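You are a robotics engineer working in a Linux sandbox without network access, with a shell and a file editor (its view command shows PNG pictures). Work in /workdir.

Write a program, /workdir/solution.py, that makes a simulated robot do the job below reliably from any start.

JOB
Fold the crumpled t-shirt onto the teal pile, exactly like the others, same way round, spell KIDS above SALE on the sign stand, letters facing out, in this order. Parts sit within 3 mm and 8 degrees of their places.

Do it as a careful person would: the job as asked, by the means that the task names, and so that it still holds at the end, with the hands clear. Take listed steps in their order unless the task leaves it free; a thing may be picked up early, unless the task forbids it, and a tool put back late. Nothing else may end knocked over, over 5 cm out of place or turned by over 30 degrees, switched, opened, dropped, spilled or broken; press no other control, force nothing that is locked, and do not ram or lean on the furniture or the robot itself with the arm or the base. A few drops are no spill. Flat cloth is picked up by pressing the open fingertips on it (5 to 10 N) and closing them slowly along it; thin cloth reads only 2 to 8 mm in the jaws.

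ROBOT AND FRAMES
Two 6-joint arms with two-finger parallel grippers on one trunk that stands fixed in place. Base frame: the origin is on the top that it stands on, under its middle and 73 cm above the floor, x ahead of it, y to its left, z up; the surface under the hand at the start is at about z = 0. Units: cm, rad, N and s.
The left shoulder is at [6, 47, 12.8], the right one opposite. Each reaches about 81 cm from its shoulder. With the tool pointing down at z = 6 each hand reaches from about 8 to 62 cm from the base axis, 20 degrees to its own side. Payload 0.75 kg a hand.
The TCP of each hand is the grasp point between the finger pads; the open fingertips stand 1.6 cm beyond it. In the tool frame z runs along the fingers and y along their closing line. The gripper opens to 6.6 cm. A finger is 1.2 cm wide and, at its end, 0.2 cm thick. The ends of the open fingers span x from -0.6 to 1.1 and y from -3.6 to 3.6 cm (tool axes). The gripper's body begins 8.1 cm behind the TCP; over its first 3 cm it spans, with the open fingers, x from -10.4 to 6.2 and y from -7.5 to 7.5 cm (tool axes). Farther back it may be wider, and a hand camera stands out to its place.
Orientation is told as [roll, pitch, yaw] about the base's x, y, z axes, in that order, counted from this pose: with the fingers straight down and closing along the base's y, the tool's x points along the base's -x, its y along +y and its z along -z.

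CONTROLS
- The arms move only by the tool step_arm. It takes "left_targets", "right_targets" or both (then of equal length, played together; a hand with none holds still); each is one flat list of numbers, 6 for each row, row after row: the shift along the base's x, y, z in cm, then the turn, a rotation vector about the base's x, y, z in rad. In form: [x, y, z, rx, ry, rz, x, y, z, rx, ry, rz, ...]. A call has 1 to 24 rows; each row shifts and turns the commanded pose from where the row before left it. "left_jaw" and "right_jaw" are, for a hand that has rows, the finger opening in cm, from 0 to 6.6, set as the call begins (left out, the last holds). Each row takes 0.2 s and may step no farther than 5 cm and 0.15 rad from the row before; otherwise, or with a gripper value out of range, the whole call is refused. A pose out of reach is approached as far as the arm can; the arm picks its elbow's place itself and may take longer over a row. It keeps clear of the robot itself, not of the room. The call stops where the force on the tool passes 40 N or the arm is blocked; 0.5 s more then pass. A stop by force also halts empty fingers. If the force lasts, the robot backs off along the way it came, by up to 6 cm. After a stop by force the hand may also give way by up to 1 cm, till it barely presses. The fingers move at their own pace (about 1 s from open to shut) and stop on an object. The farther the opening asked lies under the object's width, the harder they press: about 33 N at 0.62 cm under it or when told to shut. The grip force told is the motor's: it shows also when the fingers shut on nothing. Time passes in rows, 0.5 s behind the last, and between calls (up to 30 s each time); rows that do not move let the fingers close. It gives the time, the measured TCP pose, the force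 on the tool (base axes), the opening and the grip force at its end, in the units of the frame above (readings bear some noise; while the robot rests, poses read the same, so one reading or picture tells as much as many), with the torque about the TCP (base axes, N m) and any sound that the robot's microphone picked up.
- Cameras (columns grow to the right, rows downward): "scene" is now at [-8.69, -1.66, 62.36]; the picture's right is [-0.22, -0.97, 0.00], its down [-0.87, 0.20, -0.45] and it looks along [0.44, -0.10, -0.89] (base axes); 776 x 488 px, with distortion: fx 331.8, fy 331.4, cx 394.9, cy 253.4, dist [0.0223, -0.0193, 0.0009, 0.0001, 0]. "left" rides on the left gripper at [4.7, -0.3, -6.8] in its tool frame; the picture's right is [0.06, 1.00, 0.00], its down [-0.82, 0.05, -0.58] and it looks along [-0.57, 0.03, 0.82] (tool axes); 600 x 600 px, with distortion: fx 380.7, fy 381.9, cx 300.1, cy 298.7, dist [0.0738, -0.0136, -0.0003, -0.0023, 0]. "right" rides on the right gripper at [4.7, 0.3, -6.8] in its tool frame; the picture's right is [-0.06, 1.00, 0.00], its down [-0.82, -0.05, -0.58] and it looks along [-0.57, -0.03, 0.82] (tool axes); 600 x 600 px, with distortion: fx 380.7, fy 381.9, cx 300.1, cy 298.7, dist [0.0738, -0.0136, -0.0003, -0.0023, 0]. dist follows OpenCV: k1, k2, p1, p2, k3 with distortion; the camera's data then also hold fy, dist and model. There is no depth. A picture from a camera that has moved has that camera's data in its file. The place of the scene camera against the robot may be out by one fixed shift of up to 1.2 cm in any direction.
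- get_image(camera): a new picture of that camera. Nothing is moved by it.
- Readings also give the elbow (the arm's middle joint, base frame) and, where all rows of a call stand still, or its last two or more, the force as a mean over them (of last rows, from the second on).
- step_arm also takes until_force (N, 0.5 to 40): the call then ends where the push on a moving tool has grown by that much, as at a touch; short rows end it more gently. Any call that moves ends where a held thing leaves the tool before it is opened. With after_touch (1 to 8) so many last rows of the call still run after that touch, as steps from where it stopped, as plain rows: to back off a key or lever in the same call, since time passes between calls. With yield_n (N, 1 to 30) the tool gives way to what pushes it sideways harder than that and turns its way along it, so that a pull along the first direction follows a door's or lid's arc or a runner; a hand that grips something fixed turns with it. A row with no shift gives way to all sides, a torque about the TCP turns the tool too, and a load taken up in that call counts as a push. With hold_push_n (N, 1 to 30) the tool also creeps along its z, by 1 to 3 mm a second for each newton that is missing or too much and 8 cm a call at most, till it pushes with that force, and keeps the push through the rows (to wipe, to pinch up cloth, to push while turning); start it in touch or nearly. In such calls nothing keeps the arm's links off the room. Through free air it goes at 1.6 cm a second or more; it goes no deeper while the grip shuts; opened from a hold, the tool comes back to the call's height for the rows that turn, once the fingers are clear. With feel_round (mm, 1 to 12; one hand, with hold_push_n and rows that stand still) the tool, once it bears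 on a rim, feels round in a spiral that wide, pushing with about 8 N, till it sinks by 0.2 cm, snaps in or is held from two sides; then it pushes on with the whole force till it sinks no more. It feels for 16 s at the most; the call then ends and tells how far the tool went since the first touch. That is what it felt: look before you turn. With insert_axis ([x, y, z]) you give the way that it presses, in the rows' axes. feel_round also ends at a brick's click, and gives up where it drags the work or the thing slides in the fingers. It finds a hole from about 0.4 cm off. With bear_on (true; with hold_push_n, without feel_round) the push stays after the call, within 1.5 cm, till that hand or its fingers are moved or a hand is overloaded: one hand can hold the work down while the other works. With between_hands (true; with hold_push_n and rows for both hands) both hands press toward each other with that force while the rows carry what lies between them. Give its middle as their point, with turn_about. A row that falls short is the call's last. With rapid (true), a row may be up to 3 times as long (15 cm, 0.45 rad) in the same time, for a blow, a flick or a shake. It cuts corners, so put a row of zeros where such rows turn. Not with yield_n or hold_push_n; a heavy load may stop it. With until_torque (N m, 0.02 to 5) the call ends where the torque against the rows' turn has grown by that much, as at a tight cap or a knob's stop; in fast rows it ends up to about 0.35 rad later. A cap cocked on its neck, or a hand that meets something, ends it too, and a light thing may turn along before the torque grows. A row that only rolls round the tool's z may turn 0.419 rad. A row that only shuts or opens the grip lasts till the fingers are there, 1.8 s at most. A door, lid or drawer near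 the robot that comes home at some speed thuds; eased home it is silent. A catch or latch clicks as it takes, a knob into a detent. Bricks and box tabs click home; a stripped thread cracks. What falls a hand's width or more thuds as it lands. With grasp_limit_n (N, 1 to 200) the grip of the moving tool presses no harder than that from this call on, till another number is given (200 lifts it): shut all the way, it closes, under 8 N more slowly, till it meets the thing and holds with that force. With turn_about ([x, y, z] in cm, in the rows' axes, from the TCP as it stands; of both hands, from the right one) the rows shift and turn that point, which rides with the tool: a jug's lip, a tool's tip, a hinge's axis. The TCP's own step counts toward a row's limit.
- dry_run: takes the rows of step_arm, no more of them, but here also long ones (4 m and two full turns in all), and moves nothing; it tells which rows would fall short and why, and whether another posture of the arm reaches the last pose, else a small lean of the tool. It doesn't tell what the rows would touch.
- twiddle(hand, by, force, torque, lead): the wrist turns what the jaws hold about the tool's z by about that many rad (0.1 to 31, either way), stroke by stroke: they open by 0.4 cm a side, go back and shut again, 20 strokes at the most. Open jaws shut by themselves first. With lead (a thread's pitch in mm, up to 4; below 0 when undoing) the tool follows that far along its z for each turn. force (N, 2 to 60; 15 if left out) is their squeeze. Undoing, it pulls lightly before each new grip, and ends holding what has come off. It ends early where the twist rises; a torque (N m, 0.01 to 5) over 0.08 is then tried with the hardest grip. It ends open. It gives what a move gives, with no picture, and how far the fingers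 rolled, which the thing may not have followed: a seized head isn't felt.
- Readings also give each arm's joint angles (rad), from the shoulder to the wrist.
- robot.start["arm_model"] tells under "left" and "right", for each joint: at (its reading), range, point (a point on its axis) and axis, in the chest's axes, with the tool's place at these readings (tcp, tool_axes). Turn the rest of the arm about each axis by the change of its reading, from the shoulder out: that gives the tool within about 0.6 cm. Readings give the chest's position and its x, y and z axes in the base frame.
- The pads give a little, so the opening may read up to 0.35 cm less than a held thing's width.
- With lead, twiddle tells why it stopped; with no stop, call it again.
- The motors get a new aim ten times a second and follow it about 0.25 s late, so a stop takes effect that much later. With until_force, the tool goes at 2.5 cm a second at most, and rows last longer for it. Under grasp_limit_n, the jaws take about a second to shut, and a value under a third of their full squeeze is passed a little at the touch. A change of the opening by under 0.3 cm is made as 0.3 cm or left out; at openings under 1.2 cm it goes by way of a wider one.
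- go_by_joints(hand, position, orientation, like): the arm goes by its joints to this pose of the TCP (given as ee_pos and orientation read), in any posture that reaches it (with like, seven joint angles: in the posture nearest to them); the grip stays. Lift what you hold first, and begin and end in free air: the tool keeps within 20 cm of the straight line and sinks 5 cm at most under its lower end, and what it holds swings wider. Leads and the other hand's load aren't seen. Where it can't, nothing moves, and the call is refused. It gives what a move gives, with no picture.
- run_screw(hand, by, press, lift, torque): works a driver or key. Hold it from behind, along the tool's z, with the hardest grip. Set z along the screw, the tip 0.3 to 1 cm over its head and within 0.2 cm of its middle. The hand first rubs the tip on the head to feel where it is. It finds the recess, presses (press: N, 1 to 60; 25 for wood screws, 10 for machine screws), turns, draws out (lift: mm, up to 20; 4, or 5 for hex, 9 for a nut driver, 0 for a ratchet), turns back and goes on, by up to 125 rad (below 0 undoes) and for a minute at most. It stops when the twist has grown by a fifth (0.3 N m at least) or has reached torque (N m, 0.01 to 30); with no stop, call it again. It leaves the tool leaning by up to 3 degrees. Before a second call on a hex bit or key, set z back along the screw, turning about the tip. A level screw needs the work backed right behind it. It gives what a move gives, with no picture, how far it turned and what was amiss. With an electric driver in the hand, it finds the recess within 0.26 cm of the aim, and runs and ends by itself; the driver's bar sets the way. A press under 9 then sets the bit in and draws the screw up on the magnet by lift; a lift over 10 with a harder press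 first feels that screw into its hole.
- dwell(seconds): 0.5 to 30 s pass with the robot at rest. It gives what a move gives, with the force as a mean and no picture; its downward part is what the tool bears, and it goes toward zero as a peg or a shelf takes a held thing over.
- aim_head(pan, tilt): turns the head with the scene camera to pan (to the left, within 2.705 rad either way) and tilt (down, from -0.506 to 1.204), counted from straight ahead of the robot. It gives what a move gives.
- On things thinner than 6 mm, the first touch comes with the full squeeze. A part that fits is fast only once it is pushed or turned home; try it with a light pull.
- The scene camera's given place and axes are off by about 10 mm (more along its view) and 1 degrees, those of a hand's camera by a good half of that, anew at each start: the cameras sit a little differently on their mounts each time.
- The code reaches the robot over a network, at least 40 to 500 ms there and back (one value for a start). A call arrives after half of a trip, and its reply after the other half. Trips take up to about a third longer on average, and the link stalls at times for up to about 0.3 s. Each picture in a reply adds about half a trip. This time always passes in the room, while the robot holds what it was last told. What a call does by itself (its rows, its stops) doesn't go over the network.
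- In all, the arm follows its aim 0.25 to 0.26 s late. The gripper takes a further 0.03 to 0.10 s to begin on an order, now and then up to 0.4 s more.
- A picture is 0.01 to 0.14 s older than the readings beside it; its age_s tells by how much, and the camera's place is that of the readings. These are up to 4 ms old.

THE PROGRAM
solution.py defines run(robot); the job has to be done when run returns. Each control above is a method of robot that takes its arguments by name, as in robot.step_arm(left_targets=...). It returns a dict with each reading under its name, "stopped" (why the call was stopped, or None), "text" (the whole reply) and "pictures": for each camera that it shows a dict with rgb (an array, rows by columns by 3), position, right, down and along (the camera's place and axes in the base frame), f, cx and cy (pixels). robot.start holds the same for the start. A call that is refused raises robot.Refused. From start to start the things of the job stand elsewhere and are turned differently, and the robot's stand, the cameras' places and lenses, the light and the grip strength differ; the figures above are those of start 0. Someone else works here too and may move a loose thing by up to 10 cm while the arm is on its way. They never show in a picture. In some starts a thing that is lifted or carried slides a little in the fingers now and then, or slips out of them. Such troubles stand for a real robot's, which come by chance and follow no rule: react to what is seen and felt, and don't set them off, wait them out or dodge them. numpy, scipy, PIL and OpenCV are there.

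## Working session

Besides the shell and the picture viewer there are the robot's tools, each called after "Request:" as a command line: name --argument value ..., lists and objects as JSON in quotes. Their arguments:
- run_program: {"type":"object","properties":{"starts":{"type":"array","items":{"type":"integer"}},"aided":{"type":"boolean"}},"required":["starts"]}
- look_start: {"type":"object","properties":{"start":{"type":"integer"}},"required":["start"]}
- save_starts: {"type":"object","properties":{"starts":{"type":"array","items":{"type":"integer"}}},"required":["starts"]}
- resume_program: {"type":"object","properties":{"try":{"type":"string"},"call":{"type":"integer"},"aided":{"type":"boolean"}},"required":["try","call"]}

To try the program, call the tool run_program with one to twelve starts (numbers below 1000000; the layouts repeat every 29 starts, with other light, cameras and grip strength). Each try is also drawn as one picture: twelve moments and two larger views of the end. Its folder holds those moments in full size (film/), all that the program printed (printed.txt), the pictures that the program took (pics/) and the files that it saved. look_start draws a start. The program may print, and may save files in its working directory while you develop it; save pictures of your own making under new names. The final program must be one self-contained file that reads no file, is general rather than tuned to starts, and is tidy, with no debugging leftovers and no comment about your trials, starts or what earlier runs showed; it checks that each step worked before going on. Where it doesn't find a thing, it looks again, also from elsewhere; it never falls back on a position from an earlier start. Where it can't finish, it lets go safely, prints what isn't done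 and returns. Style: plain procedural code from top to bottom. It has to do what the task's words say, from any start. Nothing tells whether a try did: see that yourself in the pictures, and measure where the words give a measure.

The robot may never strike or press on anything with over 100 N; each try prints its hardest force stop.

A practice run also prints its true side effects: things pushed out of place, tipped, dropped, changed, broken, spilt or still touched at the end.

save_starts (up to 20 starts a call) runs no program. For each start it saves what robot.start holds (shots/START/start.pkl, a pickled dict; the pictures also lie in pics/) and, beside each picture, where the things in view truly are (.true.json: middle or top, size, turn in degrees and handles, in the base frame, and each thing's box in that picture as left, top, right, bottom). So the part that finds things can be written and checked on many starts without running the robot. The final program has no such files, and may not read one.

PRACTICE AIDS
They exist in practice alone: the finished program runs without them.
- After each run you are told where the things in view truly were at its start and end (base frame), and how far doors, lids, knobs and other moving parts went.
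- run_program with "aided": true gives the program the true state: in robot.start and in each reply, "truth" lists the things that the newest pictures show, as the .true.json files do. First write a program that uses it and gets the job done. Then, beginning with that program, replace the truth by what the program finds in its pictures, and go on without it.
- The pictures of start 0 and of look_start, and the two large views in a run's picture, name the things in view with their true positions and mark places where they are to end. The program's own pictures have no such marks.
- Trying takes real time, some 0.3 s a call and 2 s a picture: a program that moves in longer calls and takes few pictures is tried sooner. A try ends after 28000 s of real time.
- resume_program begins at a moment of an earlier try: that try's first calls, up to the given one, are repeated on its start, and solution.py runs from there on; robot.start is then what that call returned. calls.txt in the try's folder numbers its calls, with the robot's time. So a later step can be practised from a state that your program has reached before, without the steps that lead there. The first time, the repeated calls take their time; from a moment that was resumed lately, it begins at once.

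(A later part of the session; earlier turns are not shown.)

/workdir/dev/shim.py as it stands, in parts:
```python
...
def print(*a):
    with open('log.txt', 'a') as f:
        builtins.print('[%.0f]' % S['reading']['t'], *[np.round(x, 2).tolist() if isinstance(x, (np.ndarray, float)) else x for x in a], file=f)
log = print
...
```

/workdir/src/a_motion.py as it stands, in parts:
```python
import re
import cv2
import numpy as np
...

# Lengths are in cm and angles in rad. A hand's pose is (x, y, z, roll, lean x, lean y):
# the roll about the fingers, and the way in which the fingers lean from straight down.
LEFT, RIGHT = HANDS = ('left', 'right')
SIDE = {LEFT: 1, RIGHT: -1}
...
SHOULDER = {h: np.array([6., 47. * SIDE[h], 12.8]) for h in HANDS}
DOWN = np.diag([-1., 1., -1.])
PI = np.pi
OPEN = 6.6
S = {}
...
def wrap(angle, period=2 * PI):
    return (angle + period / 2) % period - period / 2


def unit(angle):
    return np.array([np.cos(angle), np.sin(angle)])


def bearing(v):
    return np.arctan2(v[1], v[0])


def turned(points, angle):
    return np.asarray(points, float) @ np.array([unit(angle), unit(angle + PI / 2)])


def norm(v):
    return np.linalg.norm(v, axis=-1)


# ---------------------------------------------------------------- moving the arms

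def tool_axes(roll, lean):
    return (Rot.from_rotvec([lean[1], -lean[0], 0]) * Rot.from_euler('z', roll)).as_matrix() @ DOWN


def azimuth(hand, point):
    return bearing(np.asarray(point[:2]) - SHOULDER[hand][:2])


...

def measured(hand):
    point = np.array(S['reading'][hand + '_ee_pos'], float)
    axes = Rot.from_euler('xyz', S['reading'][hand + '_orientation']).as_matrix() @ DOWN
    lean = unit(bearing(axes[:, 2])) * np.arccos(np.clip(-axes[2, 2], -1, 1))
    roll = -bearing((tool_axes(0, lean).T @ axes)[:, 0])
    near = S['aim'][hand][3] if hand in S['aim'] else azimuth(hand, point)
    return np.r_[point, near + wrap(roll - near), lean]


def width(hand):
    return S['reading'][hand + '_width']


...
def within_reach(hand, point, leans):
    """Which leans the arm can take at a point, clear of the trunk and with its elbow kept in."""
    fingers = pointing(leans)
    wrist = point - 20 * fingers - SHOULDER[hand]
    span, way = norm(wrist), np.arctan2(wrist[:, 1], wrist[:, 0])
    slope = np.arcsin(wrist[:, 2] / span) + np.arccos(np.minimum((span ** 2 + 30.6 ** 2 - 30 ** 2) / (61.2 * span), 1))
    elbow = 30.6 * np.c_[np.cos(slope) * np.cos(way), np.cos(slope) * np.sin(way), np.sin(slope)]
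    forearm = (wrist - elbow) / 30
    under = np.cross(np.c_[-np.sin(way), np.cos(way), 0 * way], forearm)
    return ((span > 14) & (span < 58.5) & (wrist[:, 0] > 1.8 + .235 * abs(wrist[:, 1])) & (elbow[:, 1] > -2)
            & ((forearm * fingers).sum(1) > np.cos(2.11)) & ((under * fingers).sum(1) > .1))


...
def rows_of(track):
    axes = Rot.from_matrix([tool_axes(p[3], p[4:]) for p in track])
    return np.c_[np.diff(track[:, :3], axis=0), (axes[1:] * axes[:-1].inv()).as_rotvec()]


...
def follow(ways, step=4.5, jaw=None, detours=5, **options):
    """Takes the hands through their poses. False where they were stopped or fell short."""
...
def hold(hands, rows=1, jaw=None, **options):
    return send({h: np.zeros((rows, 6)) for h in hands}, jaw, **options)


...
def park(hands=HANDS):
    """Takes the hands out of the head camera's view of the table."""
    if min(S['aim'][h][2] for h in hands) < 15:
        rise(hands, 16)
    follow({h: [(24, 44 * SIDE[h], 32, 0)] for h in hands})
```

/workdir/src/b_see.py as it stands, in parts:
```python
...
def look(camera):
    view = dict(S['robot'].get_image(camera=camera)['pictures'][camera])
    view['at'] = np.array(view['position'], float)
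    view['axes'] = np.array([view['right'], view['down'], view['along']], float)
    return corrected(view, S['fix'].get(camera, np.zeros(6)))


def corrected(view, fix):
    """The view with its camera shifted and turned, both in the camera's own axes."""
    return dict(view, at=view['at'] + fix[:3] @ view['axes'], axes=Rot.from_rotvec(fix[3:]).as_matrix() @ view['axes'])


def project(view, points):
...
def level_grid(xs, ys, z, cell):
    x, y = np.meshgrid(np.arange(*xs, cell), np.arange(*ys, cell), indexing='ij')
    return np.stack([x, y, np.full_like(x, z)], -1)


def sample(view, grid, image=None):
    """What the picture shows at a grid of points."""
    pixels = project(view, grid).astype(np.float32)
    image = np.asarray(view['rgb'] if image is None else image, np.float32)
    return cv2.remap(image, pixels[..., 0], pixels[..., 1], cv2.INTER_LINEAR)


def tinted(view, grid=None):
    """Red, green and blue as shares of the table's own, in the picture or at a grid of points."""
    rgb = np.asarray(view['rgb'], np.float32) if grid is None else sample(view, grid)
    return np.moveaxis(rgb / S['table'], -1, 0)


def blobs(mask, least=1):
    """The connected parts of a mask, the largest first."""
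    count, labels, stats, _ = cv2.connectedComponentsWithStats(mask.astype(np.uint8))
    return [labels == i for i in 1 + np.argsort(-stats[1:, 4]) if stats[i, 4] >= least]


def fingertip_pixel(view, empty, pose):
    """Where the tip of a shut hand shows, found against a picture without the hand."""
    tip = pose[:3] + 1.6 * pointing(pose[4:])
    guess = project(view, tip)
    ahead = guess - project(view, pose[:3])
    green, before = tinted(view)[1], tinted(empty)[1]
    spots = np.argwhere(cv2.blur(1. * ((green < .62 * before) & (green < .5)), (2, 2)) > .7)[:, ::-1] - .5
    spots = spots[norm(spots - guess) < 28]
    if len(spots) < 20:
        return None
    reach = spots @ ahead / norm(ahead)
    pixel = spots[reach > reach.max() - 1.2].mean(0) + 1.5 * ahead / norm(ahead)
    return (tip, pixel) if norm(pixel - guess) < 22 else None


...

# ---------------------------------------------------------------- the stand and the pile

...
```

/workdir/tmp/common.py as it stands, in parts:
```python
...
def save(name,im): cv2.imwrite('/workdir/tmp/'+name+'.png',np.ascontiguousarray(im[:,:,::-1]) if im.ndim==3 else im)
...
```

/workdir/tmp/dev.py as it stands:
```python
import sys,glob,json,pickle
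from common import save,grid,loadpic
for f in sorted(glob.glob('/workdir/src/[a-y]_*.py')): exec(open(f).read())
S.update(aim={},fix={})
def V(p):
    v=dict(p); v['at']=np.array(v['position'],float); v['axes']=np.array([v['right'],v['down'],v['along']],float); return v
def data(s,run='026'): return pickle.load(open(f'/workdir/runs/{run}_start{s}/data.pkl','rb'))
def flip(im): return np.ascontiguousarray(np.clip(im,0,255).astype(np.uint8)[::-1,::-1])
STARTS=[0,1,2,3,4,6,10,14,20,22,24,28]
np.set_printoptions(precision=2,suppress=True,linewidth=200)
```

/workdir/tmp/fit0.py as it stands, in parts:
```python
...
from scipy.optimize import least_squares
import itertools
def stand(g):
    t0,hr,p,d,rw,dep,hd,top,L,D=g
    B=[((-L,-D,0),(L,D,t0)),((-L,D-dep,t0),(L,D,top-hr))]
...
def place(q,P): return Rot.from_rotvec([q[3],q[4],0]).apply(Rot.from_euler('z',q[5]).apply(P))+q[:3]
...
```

```bash
cd /workdir && python - <<'E'
import re
s=open('src/a_motion.py').read()
s=s.replace("import re\nimport cv2","import itertools\nimport re\nimport cv2")
s=s.replace("""# Lengths are in cm and angles in rad. A hand's pose is (x, y, z, roll, lean x, lean y):
# the roll about the fingers, and the way in which the fingers lean from straight down.
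""","""# Lengths are in cm and angles in rad. A pose is (x, y, z, roll, lean x, lean y): the roll about
# a thing's own z, and the way in which its underside leans from straight down. A hand's fingers
# point along its own -z and close along its y, and its camera rides on its -x side.
""")
s=s.replace("DOWN = np.diag([-1., 1., -1.])\n","")
s=s.replace("""# ---------------------------------------------------------------- moving the arms

def tool_axes(roll, lean):
    return (Rot.from_rotvec([lean[1], -lean[0], 0]) * Rot.from_euler('z', roll)).as_matrix() @ DOWN

""","""def attitude(pose):
    return Rot.from_rotvec([pose[5], -pose[4], 0]) * Rot.from_euler('z', pose[3])


def pose_of(point, turn, near):
    down = turn.apply([0, 0, -1])
    lean = unit(bearing(down)) * np.arccos(np.clip(-down[2], -1, 1))
    roll = (attitude([0, 0, 0, 0, *lean]).inv() * turn).as_rotvec()[2]
    return np.r_[point, near + wrap(roll - near), lean]


def upright(x, y, z, roll):
    return np.array([x, y, z, roll, 0, 0], float)


def placed(points, pose):
    \"\"\"Points of a thing's own frame, in the base frame.\"\"\"
    return np.asarray(points, float) @ attitude(pose).as_matrix().T + pose[:3]


def local(points, pose):
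    return (np.asarray(points, float) - pose[:3]) @ attitude(pose).as_matrix()


def shifted(pose, point, roll=0):
    return np.r_[placed(point, pose), pose[3] + roll, pose[4:]]


# ---------------------------------------------------------------- moving the arms
""")
a=s.index("def measured"); b=s.index("def width")
s=s[:a]+"""def measured(hand):
    point = S['reading'][hand + '_ee_pos']
    near = S['aim'][hand][3] if hand in S['aim'] else azimuth(hand, point)
    return pose_of(point, Rot.from_euler('xyz', S['reading'][hand + '_orientation']), near)


"""+s[b:]
s=s.replace("(elbow[:, 1] > -2)\n            &","\n            (elbow[:, 1] + SHOULDER[hand][1] > min(-49, point[1]))\n            &").replace("& \n            (elbow","\n            & (elbow").replace("1])) \n","1]))\n")
s=s.replace("    axes = Rot.from_matrix([tool_axes(p[3], p[4:]) for p in track])\n","    axes = Rot.concatenate([attitude(pose) for pose in track])\n")
open('src/a_motion.py','w').write(s)

s=open('src/b_see.py').read()
a=s.index("# ---------------------------------------------------------------- the stand and the pile")
head=s[:a]
a=head.index("def fingertip_pixel")
head=head[:a]+'''def corners(box):
    return np.array(list(itertools.product(*box)), float)


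def cover(view, shapes, margin=0):
    """The part of the picture that some convex shapes take up, each given by its corners."""
    mask = np.zeros(view['rgb'].shape[:2], np.uint8)
    for shape in shapes:
        cv2.fillConvexPoly(mask, cv2.convexHull(project(view, shape).astype(np.int32)), 1)
    return cv2.dilate(mask, np.ones((2 * margin + 1,) * 2)) > 0


def finger_shapes(hand):
    gap = width(hand) / 2
    finger = np.r_[corners([(-.5, .5), (gap, gap + .2), (-1.6,)]), corners([(-2.5, 2.5), (gap, gap + 3), (4,)])]
    return [placed(finger * [1, side, 1], measured(hand)) for side in (1, -1)]


# ---------------------------------------------------------------- setting the cameras right

def camera_fix(view, marks, doubt, noise):
    """The shift and turn of a camera that bring known points onto their pixels."""
    def misses(fix):
        seen = project(corrected(view, fix), [point for point, _ in marks]) - [pixel for _, pixel in marks]
        return np.r_[seen.ravel() / noise, fix / doubt]
    return least_squares(misses, np.zeros(6), loss='soft_l1', f_scale=1.5).x


def fingertip_mark(view, empty, pose):
    """Where the tip of a shut hand shows to the head, found against a picture without the hand."""
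    tip = placed([0, 0, -1.6], pose)
    guess = project(view, tip)
    ahead = guess - project(view, pose[:3])
    green, before = tinted(view)[1], tinted(empty)[1]
    spots = np.argwhere(cv2.blur(1. * ((green < .62 * before) & (green < .5)), (2, 2)) > .7)[:, ::-1] - .5
    spots = spots[norm(spots - guess) < 28]
    if len(spots) < 20:
        return None
    reach = spots @ ahead / norm(ahead)
    pixel = spots[reach > reach.max() - 1.2].mean(0) + 1.5 * ahead / norm(ahead)
    return (tip, pixel) if norm(pixel - guess) < 22 else None


def own_fingertip_marks(hand, view):
    """Where the corners of the open fingertips show to the hand's own camera, over the bare table."""
    grey = cv2.GaussianBlur(view['rgb'].mean(2), (0, 0), .8)
    marks = []
    for side in (1, -1):
        tip = np.array([0, side * width(hand) / 2, -1.6])
        middle, inward, near = project(view, placed([tip, tip - [0, side, 0], tip - [1, 0, 0]], measured(hand)))
        inward, near = ((p - middle) / norm(p - middle) for p in (inward, near))
        left, top = middle.astype(int) - 60
        patch = grey[top:top + 120, left:left + 120]
        spots = np.argwhere(blobs(patch < np.percentile(patch, [2, 70]).mean())[0])[:, ::-1] + [left, top]
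        for x, way in ((-.5, near + .9 * inward), (.5, inward - .2 * near)):
            reach = spots @ way
            marks.append((placed(tip + [x, 0, 0], measured(hand)), spots[reach > reach.max() - .7].mean(0)))
    return marks


def calibrate():
    """Sets all three cameras right by where they see the fingertips."""
    S['robot'].aim_head(pan=0, tilt=.95)
    park()
    empty = look('scene')
    S['table'] = np.median(sample(empty, level_grid((10, 60), (-20, 20), 0, 1)), (0, 1))
    marks = []
    for x, y, z, back, inward in ((12, 20, 17, .8, .2), (36, 12, 17, 0, .6), (52, 9, 7, 0, .6)):
        for height in sorted({17, z}, reverse=True):
            follow({h: [(x, y * SIDE[h], height, 0, -back, -inward * SIDE[h])] for h in HANDS}, jaw=0)
        view = look('scene')
        marks += filter(None, [fingertip_mark(view, empty, measured(h)) for h in HANDS])
    if len(marks) < 3:
        raise Trouble('the head camera does not see the hands')
    S['fix']['scene'] = camera_fix(empty, marks, [.9, .9, 1.3, .015, .015, .015], 2)
    follow({h: [(50, 12 * SIDE[h], 8, 0)] for h in HANDS}, jaw=OPEN)
    hold(HANDS, 2, OPEN)
    for hand in HANDS:
        view = look(hand)
        S['fix'][hand] = camera_fix(view, own_fingertip_marks(hand, view), [.5, .5, .6, .008, .008, .008], 1)
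    park()


'''
open('src/b_see.py','w').write(head.rstrip()+'\n')
open('src/c_things.py','w').write('''

# ---------------------------------------------------------------- finding rigid things

# A solid is a list of boxes, each given by its spans in x, y and z. The stand and the blocks
# face their own +y, and the pile has its collars toward its own +x.
TIERS = ((-2.8, 4.65), (2.8, .78))
STAND_BULK = [((-6.8, 6.8), (-4.57, 4.57), (0, .78)), ((-6.8, 6.8), (-4.57, -1.03), (.78, 4.65))]
STAND = (STAND_BULK
         + [((-6.8, 6.8), (y + dy - .25, y + dy + .25), (z, z + .66)) for y, z in TIERS for dy in (-1.52, 1.52)]
         + [((x - .2, x + .2), (y - 1.27, y + 1.27), (z, z + .66)) for y, z in TIERS for x in np.arange(-2, 3) * 3.2])
STAND_OUTLINE = STAND_BULK[:1] + [((-6.8, 6.8), (y - 1.77, y + 1.77), (0, z + .66)) for y, z in TIERS]
PILE = [((-11.2, 9.9), (-9.2, 9.2), (0, 4))]
PILE_TOP = 4.2


def fit_outline(view, mask, solid, guess):
    """The pose on the table at which a solid's outline covers a mask best, and how well it does."""
    rows, columns = np.nonzero(mask)
    corner = np.array([columns.min(), rows.min()]) - 30
    patch = np.pad(mask, 30)[rows.min():rows.max() + 61, columns.min():columns.max() + 61]
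    shapes = np.array([corners(box) for box in solid])

    def misfit(place):
        drawn = np.zeros(patch.shape, np.uint8)
        for pixels in project(view, placed(shapes, upright(*place[:2], 0, place[2]))):
            cv2.fillConvexPoly(drawn, cv2.convexHull(((pixels - corner) * 16).astype(np.int32)), 255, cv2.LINE_AA, 4)
        drawn = drawn / 255
        return 1 - drawn[patch].sum() / (patch.sum() + drawn[~patch].sum())

    simplex = np.array(guess) + np.r_[np.zeros((1, 3)), np.diag([1.2, 1.2, .2])]
    best = minimize(misfit, guess, method='Nelder-Mead', options=dict(initial_simplex=simplex, xatol=.02, fatol=.001))
    return upright(*best.x[:2], 0, wrap(best.x[2])), 1 - best.fun


def visible_edges(solid, eye):
    """Points along those edges of a solid that an eye sees, and the edges' directions."""
    low, high = np.moveaxis(np.array(solid, float), -1, 0)
    points, ways = [], []
    for box in solid:
        for a, b in itertools.combinations(corners(box), 2):
            if np.count_nonzero(a - b) == 1:
                count = max(1, int(norm(b - a) / .25))
                points += list(np.linspace(a, b, 2 * count + 1)[1::2])
                ways += count * [(b - a) / norm(b - a)]
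    points, ways = np.array(points)[:, None], np.array(ways)[:, None]
    beside = [points + .02 * (i * np.roll(ways, 1, 2) + j * np.roll(ways, 2, 2)) for i in (-1, 1) for j in (-1, 1)]
    sharp = sum(((p > low) & (p < high)).all(2).any(1) for p in beside) % 2 == 1
    enter, leave = np.sort([(bound - points) / (eye - points + 1e-9) for bound in (low + .01, high - .01)], 0)
    keep = sharp & ~(leave.min(2) > np.maximum(enter.max(2), 0)).any(1)
    return points[keep, 0], ways[keep, 0]


def fit_edges(view, solid, guess, doubt, hidden=()):
    """The pose near a guess at which a solid's edges lie on the picture's, and the share that do."""
    bright = cv2.GaussianBlur(np.log(view['rgb'][..., 0] + 12.), (0, 0), .9)
    clear = ~cover(view, hidden, 7)
    clear[:6] = clear[-6:] = clear[:, :6] = clear[:, -6:] = False
    points, ways = visible_edges(solid, local(view['at'], guess))

    def at(image, pixels, order=1):
        return map_coordinates(image, [pixels[..., 1], pixels[..., 0]], order=order, mode='nearest')

    def step_across(pixels, normals, half):
        return abs(at(bright, pixels + half * normals) - at(bright, pixels - half * normals))

    def outline(pose):
        pixels = project(view, placed(points, pose))
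        along = project(view, placed(points + .1 * ways, pose)) - pixels
        return pixels, along[:, ::-1] * [1, -1] / norm(along)[:, None]

    def score(pose):
        pixels, normals = outline(pose)
        return (at(clear, pixels, 0) * (np.minimum(step_across(pixels, normals, 3), .45) - .1)).sum()

    trials = itertools.product(*[np.arange(-round(2 * d / cell), round(2 * d / cell) + 1) * cell
                                 for d, cell in zip(doubt, (.2, .2, .6, .07, 9, 9))])
    pose = max((guess + trial for trial in trials), key=lambda p: score(p) * (1 - .02 * norm((p - guess) / doubt)))
    for reach in (9, 6, 4, 3):
        pixels, normals = outline(pose)
        offsets = np.arange(-reach, reach + .1, .5)
        steps = step_across(pixels[:, None] + offsets[:, None] * normals[:, None], normals[:, None], 1)
        found = pixels + offsets[(steps * (1 - .6 * (offsets / reach) ** 2)).argmax(1), None] * normals
        seen = at(clear, pixels, 0) & at(clear, found, 0)
        use = seen & (steps.max(1) > .06)

        def misses(p):
            return np.r_[((project(view, placed(points, p)) - found) * normals).sum(1)[use], 2 * (p - guess) / doubt]
        pose = least_squares(misses, pose, loss='cauchy', f_scale=reach / 3, x_scale=doubt, max_nfev=8).x
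    return pose, (abs(misses(pose)[:-6]) < 1.5).sum() / max(seen.sum(), 40)


def table_blobs(view, mask, areas):
    """The parts of a mask that lie over the table and have a fitting size, each with its middle."""
    grid = level_grid((2, 58), (-30, 66), 2.5, .5)
    for blob in map(binary_fill_holes, blobs(cv2.medianBlur(mask.astype(np.uint8), 5), 400)):
        cells = grid[sample(view, grid, blob) > .5]
        if areas[0] < len(cells) / 4 < areas[1]:
            yield blob, cells.mean(0)[:2]


def teal(red, green, blue):
    return (red < .8 * green) & (blue < 1.19 * green) & (blue > .93 * green) & (green > .15)


def see_stand(view):
    red, green, _ = tinted(view)
    fits = [fit_outline(view, blob, STAND_OUTLINE, (*middle, turn))
            for blob, middle in table_blobs(view, (green < .58) & (red > 1.1 * green), (90, 240))
            for turn in np.arange(8) * PI / 4]
    pose, match = max(fits, key=lambda fit: fit[1], default=(None, 0))
    return pose if match > .8 else None


def see_pile(view):
    fits = [fit_outline(view, blob, PILE, (*middle, 0)) for blob, middle in table_blobs(view, teal(*tinted(view)), (380, 750))]
    pose, match = max(fits, key=lambda fit: fit[1], default=(None, 0))
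    return pose if match > .75 else None


def find(see, name):
    """Looks for a thing with the head, if need be with the hands away and the head turned."""
    for pan in (0, 0, .25, -.25):
        if pan:
            S['robot'].aim_head(pan=pan, tilt=.95)
        thing = see(look('scene'))
        if pan:
            S['robot'].aim_head(pan=0, tilt=.95)
        if thing is not None:
            return thing
        park()
    raise Trouble('cannot find ' + name)
''')
s=open('src/a_motion.py').read()
s=s.replace("S = {}\n","S = {}\n\n\nclass Trouble(Exception):\n    \"\"\"A step has not worked.\"\"\"\n")
open('src/a_motion.py','w').write(s)
E
grep -n -A4 "return ((span" src/a_motion.py
cd tmp && cat >> dev.py <<'E'
def overlay(v,solid,pose,hidden=(),g=.6,k=1):
    im=cv2.resize((255*(v['rgb']/255.)**g).astype(np.uint8),None,fx=k,fy=k,interpolation=cv2.INTER_CUBIC)
    P,_=visible_edges(solid,local(v['at'],pose))
    for u in project(v,placed(P,pose)): cv2.circle(im,tuple(int(t) for t in (u+.5)*k),1,(0,255,0),-1)
    for h in hidden: cv2.polylines(im,[cv2.convexHull((project(v,h)*k).astype(np.int32))],True,(255,255,0))
    return im
E
cat > t.py <<'E'
from dev import *
import time
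rng=np.random.default_rng(0); ims=[]
for s in STARTS:
    D=data(s); T=[t for t in D[0]['truth'] if t['name']=='sign stand'][0]
    true=upright(*T['centre'][:2],0,np.radians(T['yaw'])+PI)
    for k,d in enumerate([d for d in D if d['cam']=='left'][1:4]):
        v=V(d['pic']); S['reading']=d['r']
        doubt=np.array([1,1,.5,.07,.06,.06] if k<1 else [.6,.6,.5,.05,.06,.06])
        t=time.time()
        p,q=fit_edges(v,STAND,true+rng.normal(size=6)*[.5,.5,0,.03,0,0]*(k<1),doubt,finger_shapes('left'))
        print(s,k,(p-true)[:3],np.degrees(p-true)[3:].round(1),'q %.2f'%q,'%.1fs'%(time.time()-t))
        if s in (0,3,20,24) and k!=1: ims.append(cv2.resize(flip(overlay(v,STAND,p,finger_shapes('left'))),(400,400),interpolation=cv2.INTER_AREA))
save('m',grid(ims,4))
E
python t.py
```

```text
110:    return ((span > 14) & (span < 58.5) & (wrist[:, 0] > 1.8 + .235 * abs(wrist[:, 1]))
111-            & (elbow[:, 1] + SHOULDER[hand][1] > min(-49, point[1]))
112-            & ((forearm * fingers).sum(1) > np.cos(2.11)) & ((under * fingers).sum(1) > .1))
113-
114-
0 0 [-0.67 -0.61 -0.12] [ 1.6 -0.8 -3.3] q 0.74 2.9s
0 1 [-0.71 -0.53 -0.26] [ 1.9 -0.1 -3.1] q 0.79 0.7s
0 2 [-0.72 -0.3  -0.52] [ 2.  -0.6 -1.8] q 0.65 0.7s
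1 0 [-0.07  0.38  0.22] [-0.8 -0.8  0.9] q 0.75 2.9s
1 1 [-0.23  0.17  0.1 ] [-0.8 -1.9  0.5] q 0.75 0.7s
1 2 [0.04 0.35 0.23] [-0.7 -1.7  0.5] q 0.76 0.7s
2 0 [0.05 0.14 0.73] [0.5 0.5 1.1] q 0.83 2.8s
2 1 [-0.    0.02  0.6 ] [ 0.3 -0.2  0.6] q 0.69 0.7s
2 2 [-0.29 -0.13 -0.54] [ 0.4 -0.4  0.7] q 0.59 0.7s
3 0 [-0.86  0.69 -0.6 ] [-2.2 -0.6 -1.1] q 0.69 3.0s
3 1 [-0.58 -1.58  0.1 ] [-2.3  0.5 -3.3] q 0.59 0.7s
3 2 [-0.42 -1.59 -0.25] [-3.   0.2 -3.2] q 0.64 0.7s
4 0 [0.66 1.45 0.58] [ 0.3 -0.3  3.4] q 0.84 3.0s
4 1 [0.92 1.39 0.54] [-0.1  0.9  2.1] q 0.68 0.7s
4 2 [0.5  1.17 0.43] [ 0.4 -1.   2.7] q 0.68 0.7s
6 0 [-1.04 -0.95 -0.  ] [-1.7 -0.5 -1.3] q 0.73 2.9s
6 1 [-0.98 -0.82  0.29] [-1.8 -0.1 -2.2] q 0.76 0.7s
6 2 [-0.97 -1.03 -0.15] [-1.5 -0.3 -0.1] q 0.58 0.7s
10 0 [ 0.16  0.79 -0.85] [-1.1  1.   0.2] q 0.79 3.0s
10 1 [-0.21  0.73 -1.11] [-1.1 -0.6  1.9] q 0.61 0.7s
10 2 [ 0.09  0.71 -0.72] [-0.2  0.6  0. ] q 0.65 0.7s
14 0 [-0.34 -0.39 -0.62] [0.9 0.9 2.7] q 0.77 2.9s
14 1 [-0.45 -0.63 -0.96] [ 0.6 -0.3  2.2] q 0.76 0.8s
14 2 [-0.41 -0.75 -0.56] [0.6 0.3 1.8] q 0.75 0.7s
20 0 [ 0.26 -1.12 -0.1 ] [ 2.8  0.2 -0.6] q 0.84 3.0s
20 1 [ 0.58 -1.24 -0.18] [ 2.9  0.5 -0.8] q 0.69 0.7s
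20 2 [ 0.02 -1.24 -0.23] [ 2.9 -0.3 -0.6] q 0.66 0.7s
22 0 [-0.04  1.2   0.44] [ 2.  -0.1  4.2] q 0.75 2.9s
22 1 [-0.16  0.44 -0.25] [ 0.6 -1.6  1.8] q 0.59 0.7s
22 2 [-0.13  0.85  0.72] [2.  0.  3.5] q 0.61 0.7s
24 0 [ 0.54  0.77 -0.08] [-5.5  0.8  3.4] q 0.86 3.1s
24 1 [ 0.26  0.18 -0.34] [-5.7  0.1  2.1] q 0.81 0.8s
24 2 [ 0.21  1.03 -0.19] [-5.4 -0.2  2.4] q 0.80 0.7s
28 0 [-0.99  0.03  0.56] [ 1.7 -3.9 -2.9] q 0.78 3.1s
28 1 [-0.36  0.35  0.42] [ 0.7 -1.4 -0.3] q 0.53 0.7s
28 2 [-0.78  0.62 -0.17] [ 1.6 -2.9 -0.8] q 0.58 0.7s
```

View /workdir/tmp/m.png

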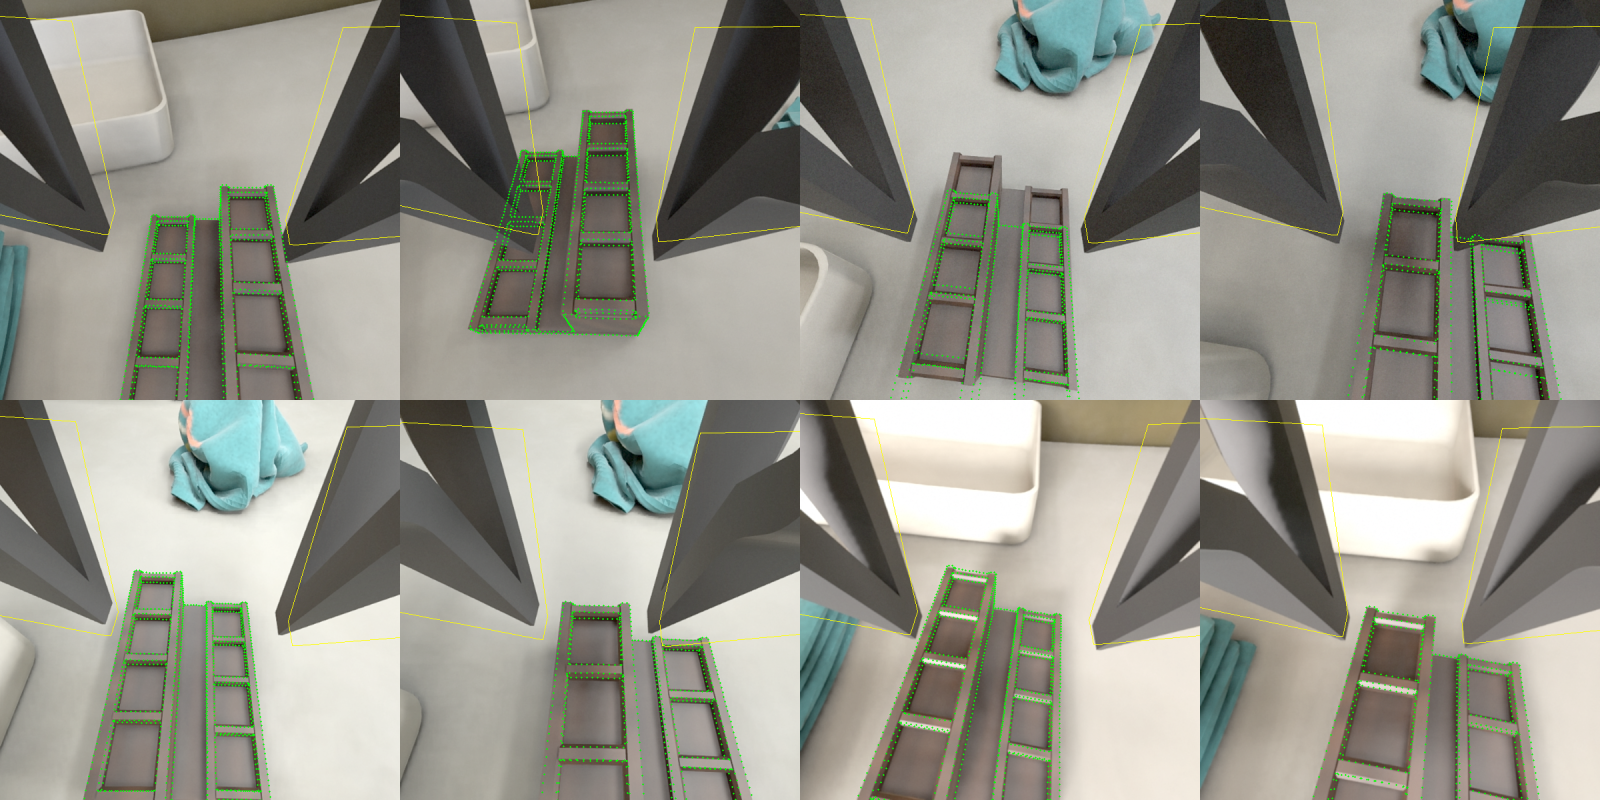

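```bash
cd /workdir && python - <<'E'
s=open('src/c_things.py').read()
a=s.index("def fit_edges"); b=s.index("def table_blobs")
s=s[:a]+'''def fit_edges(view, solid, guess, doubt, hidden=(), outline_reaches=()):
    """The pose near a guess at which a solid's edges lie on the picture's, and the share that do.

    A dark solid can first be drawn in from afar by its outline."""
    red = cv2.GaussianBlur(view['rgb'][..., 0].astype(np.float32), (0, 0), .9)
    clear = ~cover(view, hidden, 7)
    clear[:6] = clear[-6:] = clear[:, :6] = clear[:, -6:] = False
    pose = guess

    def at(image, pixels, order=0):
        return map_coordinates(image, [pixels[..., 1], pixels[..., 0]], order=order, mode='nearest')

    for reach in (*outline_reaches, 6, 4, 3):
        points, ways = visible_edges(solid, local(view['at'], pose))
        pixels = project(view, placed(points, pose))
        along = project(view, placed(points + .1 * ways, pose)) - pixels
        normals = along[:, ::-1] * [1, -1] / norm(along)[:, None]
        offsets = np.arange(-reach, reach + .1, .5)
        lines = pixels[:, None] + offsets[:, None] * normals[:, None]
        ahead, behind = (at(red, lines + way * normals[:, None], 1) + 12 for way in (1.2, -1.2))
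        if reach > 6:
            body = 1. * cover(view, [placed(corners(box), pose) for box in solid])
            outward = at(body, pixels - 3 * normals) - at(body, pixels + 3 * normals)
            steps = (ahead - behind) * outward[:, None] / np.median(red) / 2
        else:
            steps = abs(np.log(ahead / behind))
        steps = steps * at(clear, lines)
        found = pixels + offsets[(steps * (1 - .5 * (offsets / reach) ** 2)).argmax(1), None] * normals
        use = at(clear, pixels) & (steps.max(1) > .06)

        def misses(p):
            return np.r_[((project(view, placed(points, p)) - found) * normals).sum(1)[use], reach / 2 * (p - guess) / doubt]
        pose = least_squares(misses, pose, loss='cauchy', f_scale=reach / 3, x_scale=doubt, max_nfev=8).x
    return pose, (abs(misses(pose)[:-6]) < 1.5).sum() / max(at(clear, pixels).sum(), 40)


'''+s[b:]
open('src/c_things.py','w').write(s)
s=open('src/b_see.py').read()
s=s.replace("corners([(-2.5, 2.5), (gap, gap + 3), (4,)])]","corners([(-2.5, 4), (gap, gap + 3), (4,)])]")
open('src/b_see.py','w').write(s)
E
cd tmp
cat > t.py <<'E'
from dev import *
import time
rng=np.random.default_rng(0); ims=[]; ALL=[]
for s in STARTS:
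    D=data(s); T=[t for t in D[0]['truth'] if t['name']=='sign stand'][0]
    true=upright(*T['centre'][:2],0,np.radians(T['yaw'])+PI)
    o=[]
    for k,d in enumerate([d for d in D if d['cam']=='left'][1:6]):
        v=V(d['pic']); S['reading']=d['r']
        doubt=np.array([1.5,1.5,.7,.1,.06,.06])
        t=time.time()
        p,q=fit_edges(v,STAND,true+rng.normal(size=6)*[.8,.8,0,.05,0,0]*(k<1),doubt,finger_shapes('left'),(70,45,25,14,8))
        o.append('%s %s %.2f'%((p-true)[:3].round(1),np.degrees(p-true)[3:].round(0),q)); ALL.append((v,p,finger_shapes('left'),q))
        if s in (0,3,20,24) and k in(0,2): ims.append(cv2.resize(flip(overlay(v,STAND,p,finger_shapes('left')))[150:],(400,300),interpolation=cv2.INTER_AREA))
    print(s,' | '.join(o[::2]).replace('  ',' '))
print(time.time()-t)
save('m',grid(ims,4)); pickle.dump(ALL,open('fits.pkl','wb'))
E
python t.py
```

```text
0 [-0.6 -0.6 -0.4] [ 1. 1. -3.] 0.73 | [-0.7 -0.3 -0.5] [ 2. -1. -2.] 0.66 | [-0.4 -0.4 -0.2] [ 2. -1. -4.] 0.67
1 [-0.  0.1 -0.3] [ -0.  3. -10.] 0.54 | [-0.4 -0.2 -0.8] [-1. -5. 6.] 0.53 | [0.6 0. 0.1] [-1. -2. 7.] 0.40
2 [0.1 0. 0.5] [-0. 1. -0.] 0.75 | [-0.2 -0.5 -0.4] [0. 1. 3.] 0.52 | [ 0.3 -0.4 0. ] [ 1. -1. 3.] 0.53
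3 [-0.7 -2.6 -0.3] [-2. 1. -7.] 0.70 | [-0.6 -2.8 -1.2] [ -1. -0. -13.] 0.63 | [-0.5 -2.7 -1.3] [-3. -1. -5.] 0.50
4 [1. 1.7 0. ] [-1. 1. 3.] 0.58 | [0.5 1.2 0.4] [ 0. -1. 3.] 0.66 | [0.6 1.4 0.2] [-5. 2. -5.] 0.45
6 [-1. -1.  0.1] [-2. -3. -2.] 0.70 | [-1. -1.1 -0.1] [-1. -1. -1.] 0.60 | [-0.4 -1.3 -0.4] [ 0. -3. 1.] 0.34
10 [ 0.2 0.8 -0.8] [-1. 1. 2.] 0.80 | [ 0.1 0.1 -1.9] [-1. -0. 4.] 0.61 | [ 0.6 0.4 -1.1] [-1. -5. -1.] 0.48
14 [-0.2 -0.7 -1.1] [0. 2. 3.] 0.55 | [-0.2 -0.8 -0.7] [ 2. 4. -0.] 0.63 | [-0.1 -1. -1. ] [-2. -4. -0.] 0.54
20 [ 0.4 -1.6 -0.9] [ 2. -1. -1.] 0.54 | [ 0.3 -1.3 -0.5] [ 3. 3. -1.] 0.71 | [ 0.4 -1. -0.4] [ 0. -3. 1.] 0.52
22 [0. 1.1 0.1] [ 1. -0. 3.] 0.67 | [-0.6 0.1 -1.1] [ 1. -1. 7.] 0.57 | [0.5 0.6 1. ] [-0. -1. 13.] 0.35
24 [ 0.2 0.9 -0.2] [-6. 4. 3.] 0.67 | [ 0.5 1.1 -1. ] [-7. 9. -0.] 0.56 | [0.8 1.3 0.3] [-6. 2. 19.] 0.55
28 [-1.  0.  0.5] [ 2. -4. -3.] 0.73 | [-0.8 0.8 -0.2] [ 1. -2. 2.] 0.53 | [-0.6 0.6 -0. ] [ 3. -4. -2.] 0.68
0.28764939308166504
```

View /workdir/tmp/m.png

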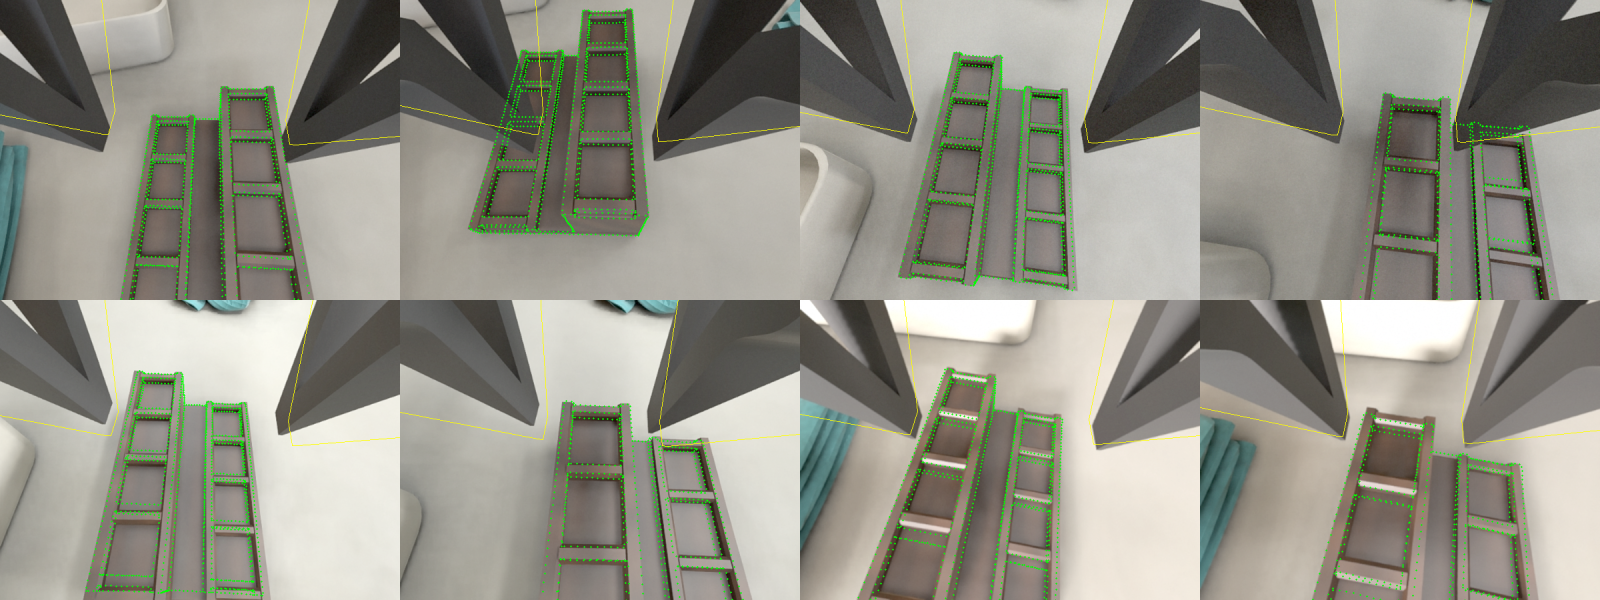

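```bash
cd /workdir/tmp && cat > t.py <<'E'
from dev import *
A=pickle.load(open('fits.pkl','rb'))
ims=[]
for i in (2,21):
    v,p,h,q=A[i]
    im=flip(cv2.resize((255*(v['rgb']/v['rgb'].max())**.5).astype(np.uint8),None,fx=2,fy=2,interpolation=cv2.INTER_CUBIC))
    ims.append(im[250:1050,150:950])
    print(local(v['at'],p))
save('m',grid(ims,2))
E
python t.py
```

```text
[-9.02 -3.07 16.61]
[10.56 -2.14 16.1 ]
```

View /workdir/tmp/m.png

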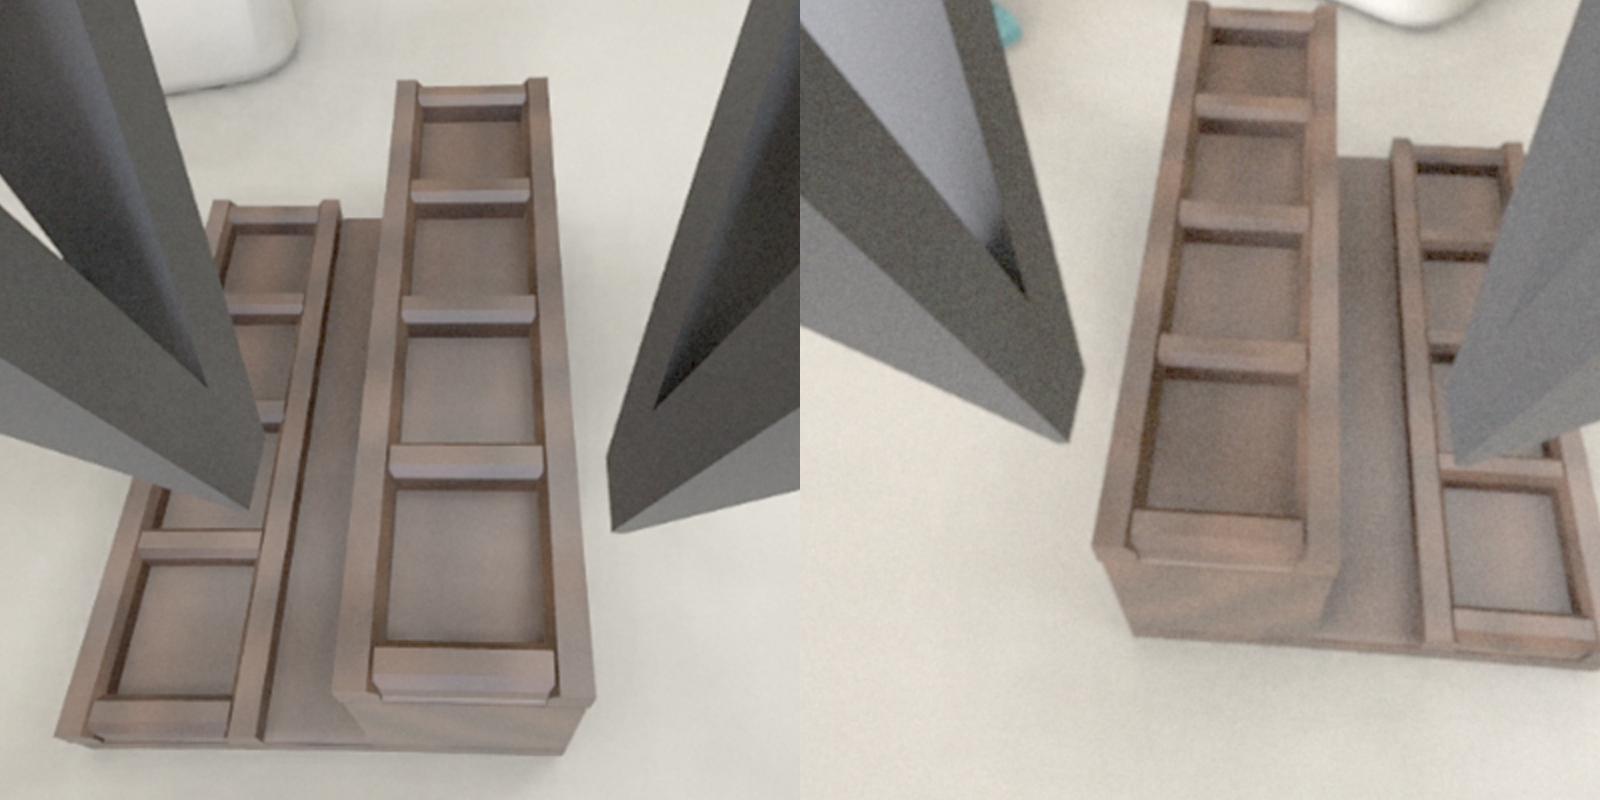

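```bash
cd /workdir/tmp && cat > t.py <<'E'
from dev import *
A=pickle.load(open('fits.pkl','rb'))
raw=lambda p,ox=0:[(1199-(p[0]-ox+150)+.5)/2-.5,(1199-(p[1]+250)+.5)/2-.5]
names='a D rw zr D1 b zp zl'.split(); g0=[1.03,4.57,.45,4.65,4.35,1.25,.78,1.44]
def pts(g):
    a,D,rw,zr,D1,b,zp,zl=g; L=6.8;T=5.3
    return [[((398,81),(L,-a,T)),((417,80),(L,-a-rw,T)),((548,78),(L,-D,T)),((528,78),(L,-D+rw,T)),((333,691),(-L,-a,T)),((367,692),(-L,-a-rw,T)),((561,697),(-L,-D+rw,T)),((596,698),(-L,-D,T)),
    ((591,709),(-L,-D,zr)),((584,709),(-L,-D1,zr)),((562,755),(-L,-D1,0)),((338,702),(-L,-a,zr)),((347,703),(-L,-b,zr)),((378,743),(-L,-b,zp)),
    ((213,200),(L,D,zl)),((339,200),(L,a,zl)),((55,737),(-L,D,zl)),((260,737),(-L,a,zl)),((263,742),(-L,a,zp)),((97,748),(-L,D1,0)),((341,218),(L,a,zp))],
    [((1189,2),(-L,-D,T)),((1335,6),(-L,-a,T)),((1092,545),(L,-D,T)),((1338,559),(L,-a,T)),((1097,559),(L,-D,zr)),((1104,561),(L,-D1,zr)),((1134,637),(L,-D1,0)),((1393,139),(-L,a,zl)),((1523,143),(-L,D,zl)),((1424,641),(L,a,zl)),((1391,158),(-L,a,zp))]]
def res(x):
    return np.concatenate([(project(A[i][0],placed([q for _,q in P],x[8+6*k:14+6*k]))-[raw(p,800*k) for p,_ in P]).ravel() for k,(i,P) in enumerate(zip((2,21),pts(x[:8])))])
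o=least_squares(res,np.r_[g0,A[2][1],A[21][1]])
print(dict(zip(names,o.x[:8].round(2).tolist())),abs(o.fun).mean(),abs(o.fun).max())
v=A[2][0];pose=o.x[8:14]; print(local(v['at'],pose),pose-A[2][1])
def back(p,z): return least_squares(lambda q:project(v,placed([q[0],q[1],z],pose))-raw(p),[0,0]).x.round(2)
for name,L in (('far edge',[(470,86),(470,180),(470,297),(467,446),(463,649)]),('ridge',[(470,96),(470,192),(470,311),(467,463),(463,673)]),('chamf',[(470,106),(470,204),(470,324),(467,478),(463,692)]),('floor',[(470,122),(470,219),(470,337),(467,490)])):
    for z in ((5.3,5.1,4.9) if name!='floor' else (4.5,4.3,4.1)): print(name,z,[float(back(p,z)[0]) for p in L])
for z in (4.5,4.3,4.1): print('floor sides',z,back((396,491),z),back((538,492),z),back((388,640),z),back((544,642),z))
for z in (5.1,4.9): print('chamf sides',z,back((389,478),z),back((543,478),z))
E
python t.py
```

```text
{'a': 1.01, 'D': 4.62, 'rw': 0.48, 'zr': 4.61, 'D1': 4.53, 'b': 1.11, 'zp': 0.8, 'zl': 1.46} 0.42892889126415934 1.8881885078278628
[-8.99 -3.16 16.69] [ 0.03 -0.02 -0.06 -0.    0.   -0.01]
far edge 5.3 [6.55, 3.37, 0.17, -3.01, -6.22]
far edge 5.1 [6.82, 3.59, 0.34, -2.9, -6.17]
far edge 4.9 [7.09, 3.81, 0.5, -2.8, -6.12]
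ridge 5.3 [6.18, 3.01, -0.16, -3.32, -6.53]
ridge 5.1 [6.45, 3.22, -0.01, -3.22, -6.49]
ridge 4.9 [6.71, 3.43, 0.15, -3.12, -6.44]
chamf 5.3 [5.82, 2.66, -0.47, -3.59, -6.77]
chamf 5.1 [6.08, 2.86, -0.32, -3.49, -6.73]
chamf 4.9 [6.34, 3.07, -0.17, -3.4, -6.69]
floor 4.5 [6.26, 3.01, -0.19, -3.43]
floor 4.3 [6.51, 3.21, -0.04, -3.34]
floor 4.1 [6.76, 3.41, 0.1, -3.25]
floor sides 4.5 [-3.46 -1.58] [-3.46 -4.03] [-5.91 -1.63] [-5.9  -4.01]
floor sides 4.3 [-3.37 -1.56] [-3.37 -4.05] [-5.86 -1.6 ] [-5.85 -4.02]
floor sides 4.1 [-3.28 -1.53] [-3.28 -4.06] [-5.81 -1.58] [-5.79 -4.04]
chamf sides 5.1 [-3.5  -1.53] [-3.48 -4.08]
chamf sides 4.9 [-3.41 -1.5 ] [-3.39 -4.1 ]
```

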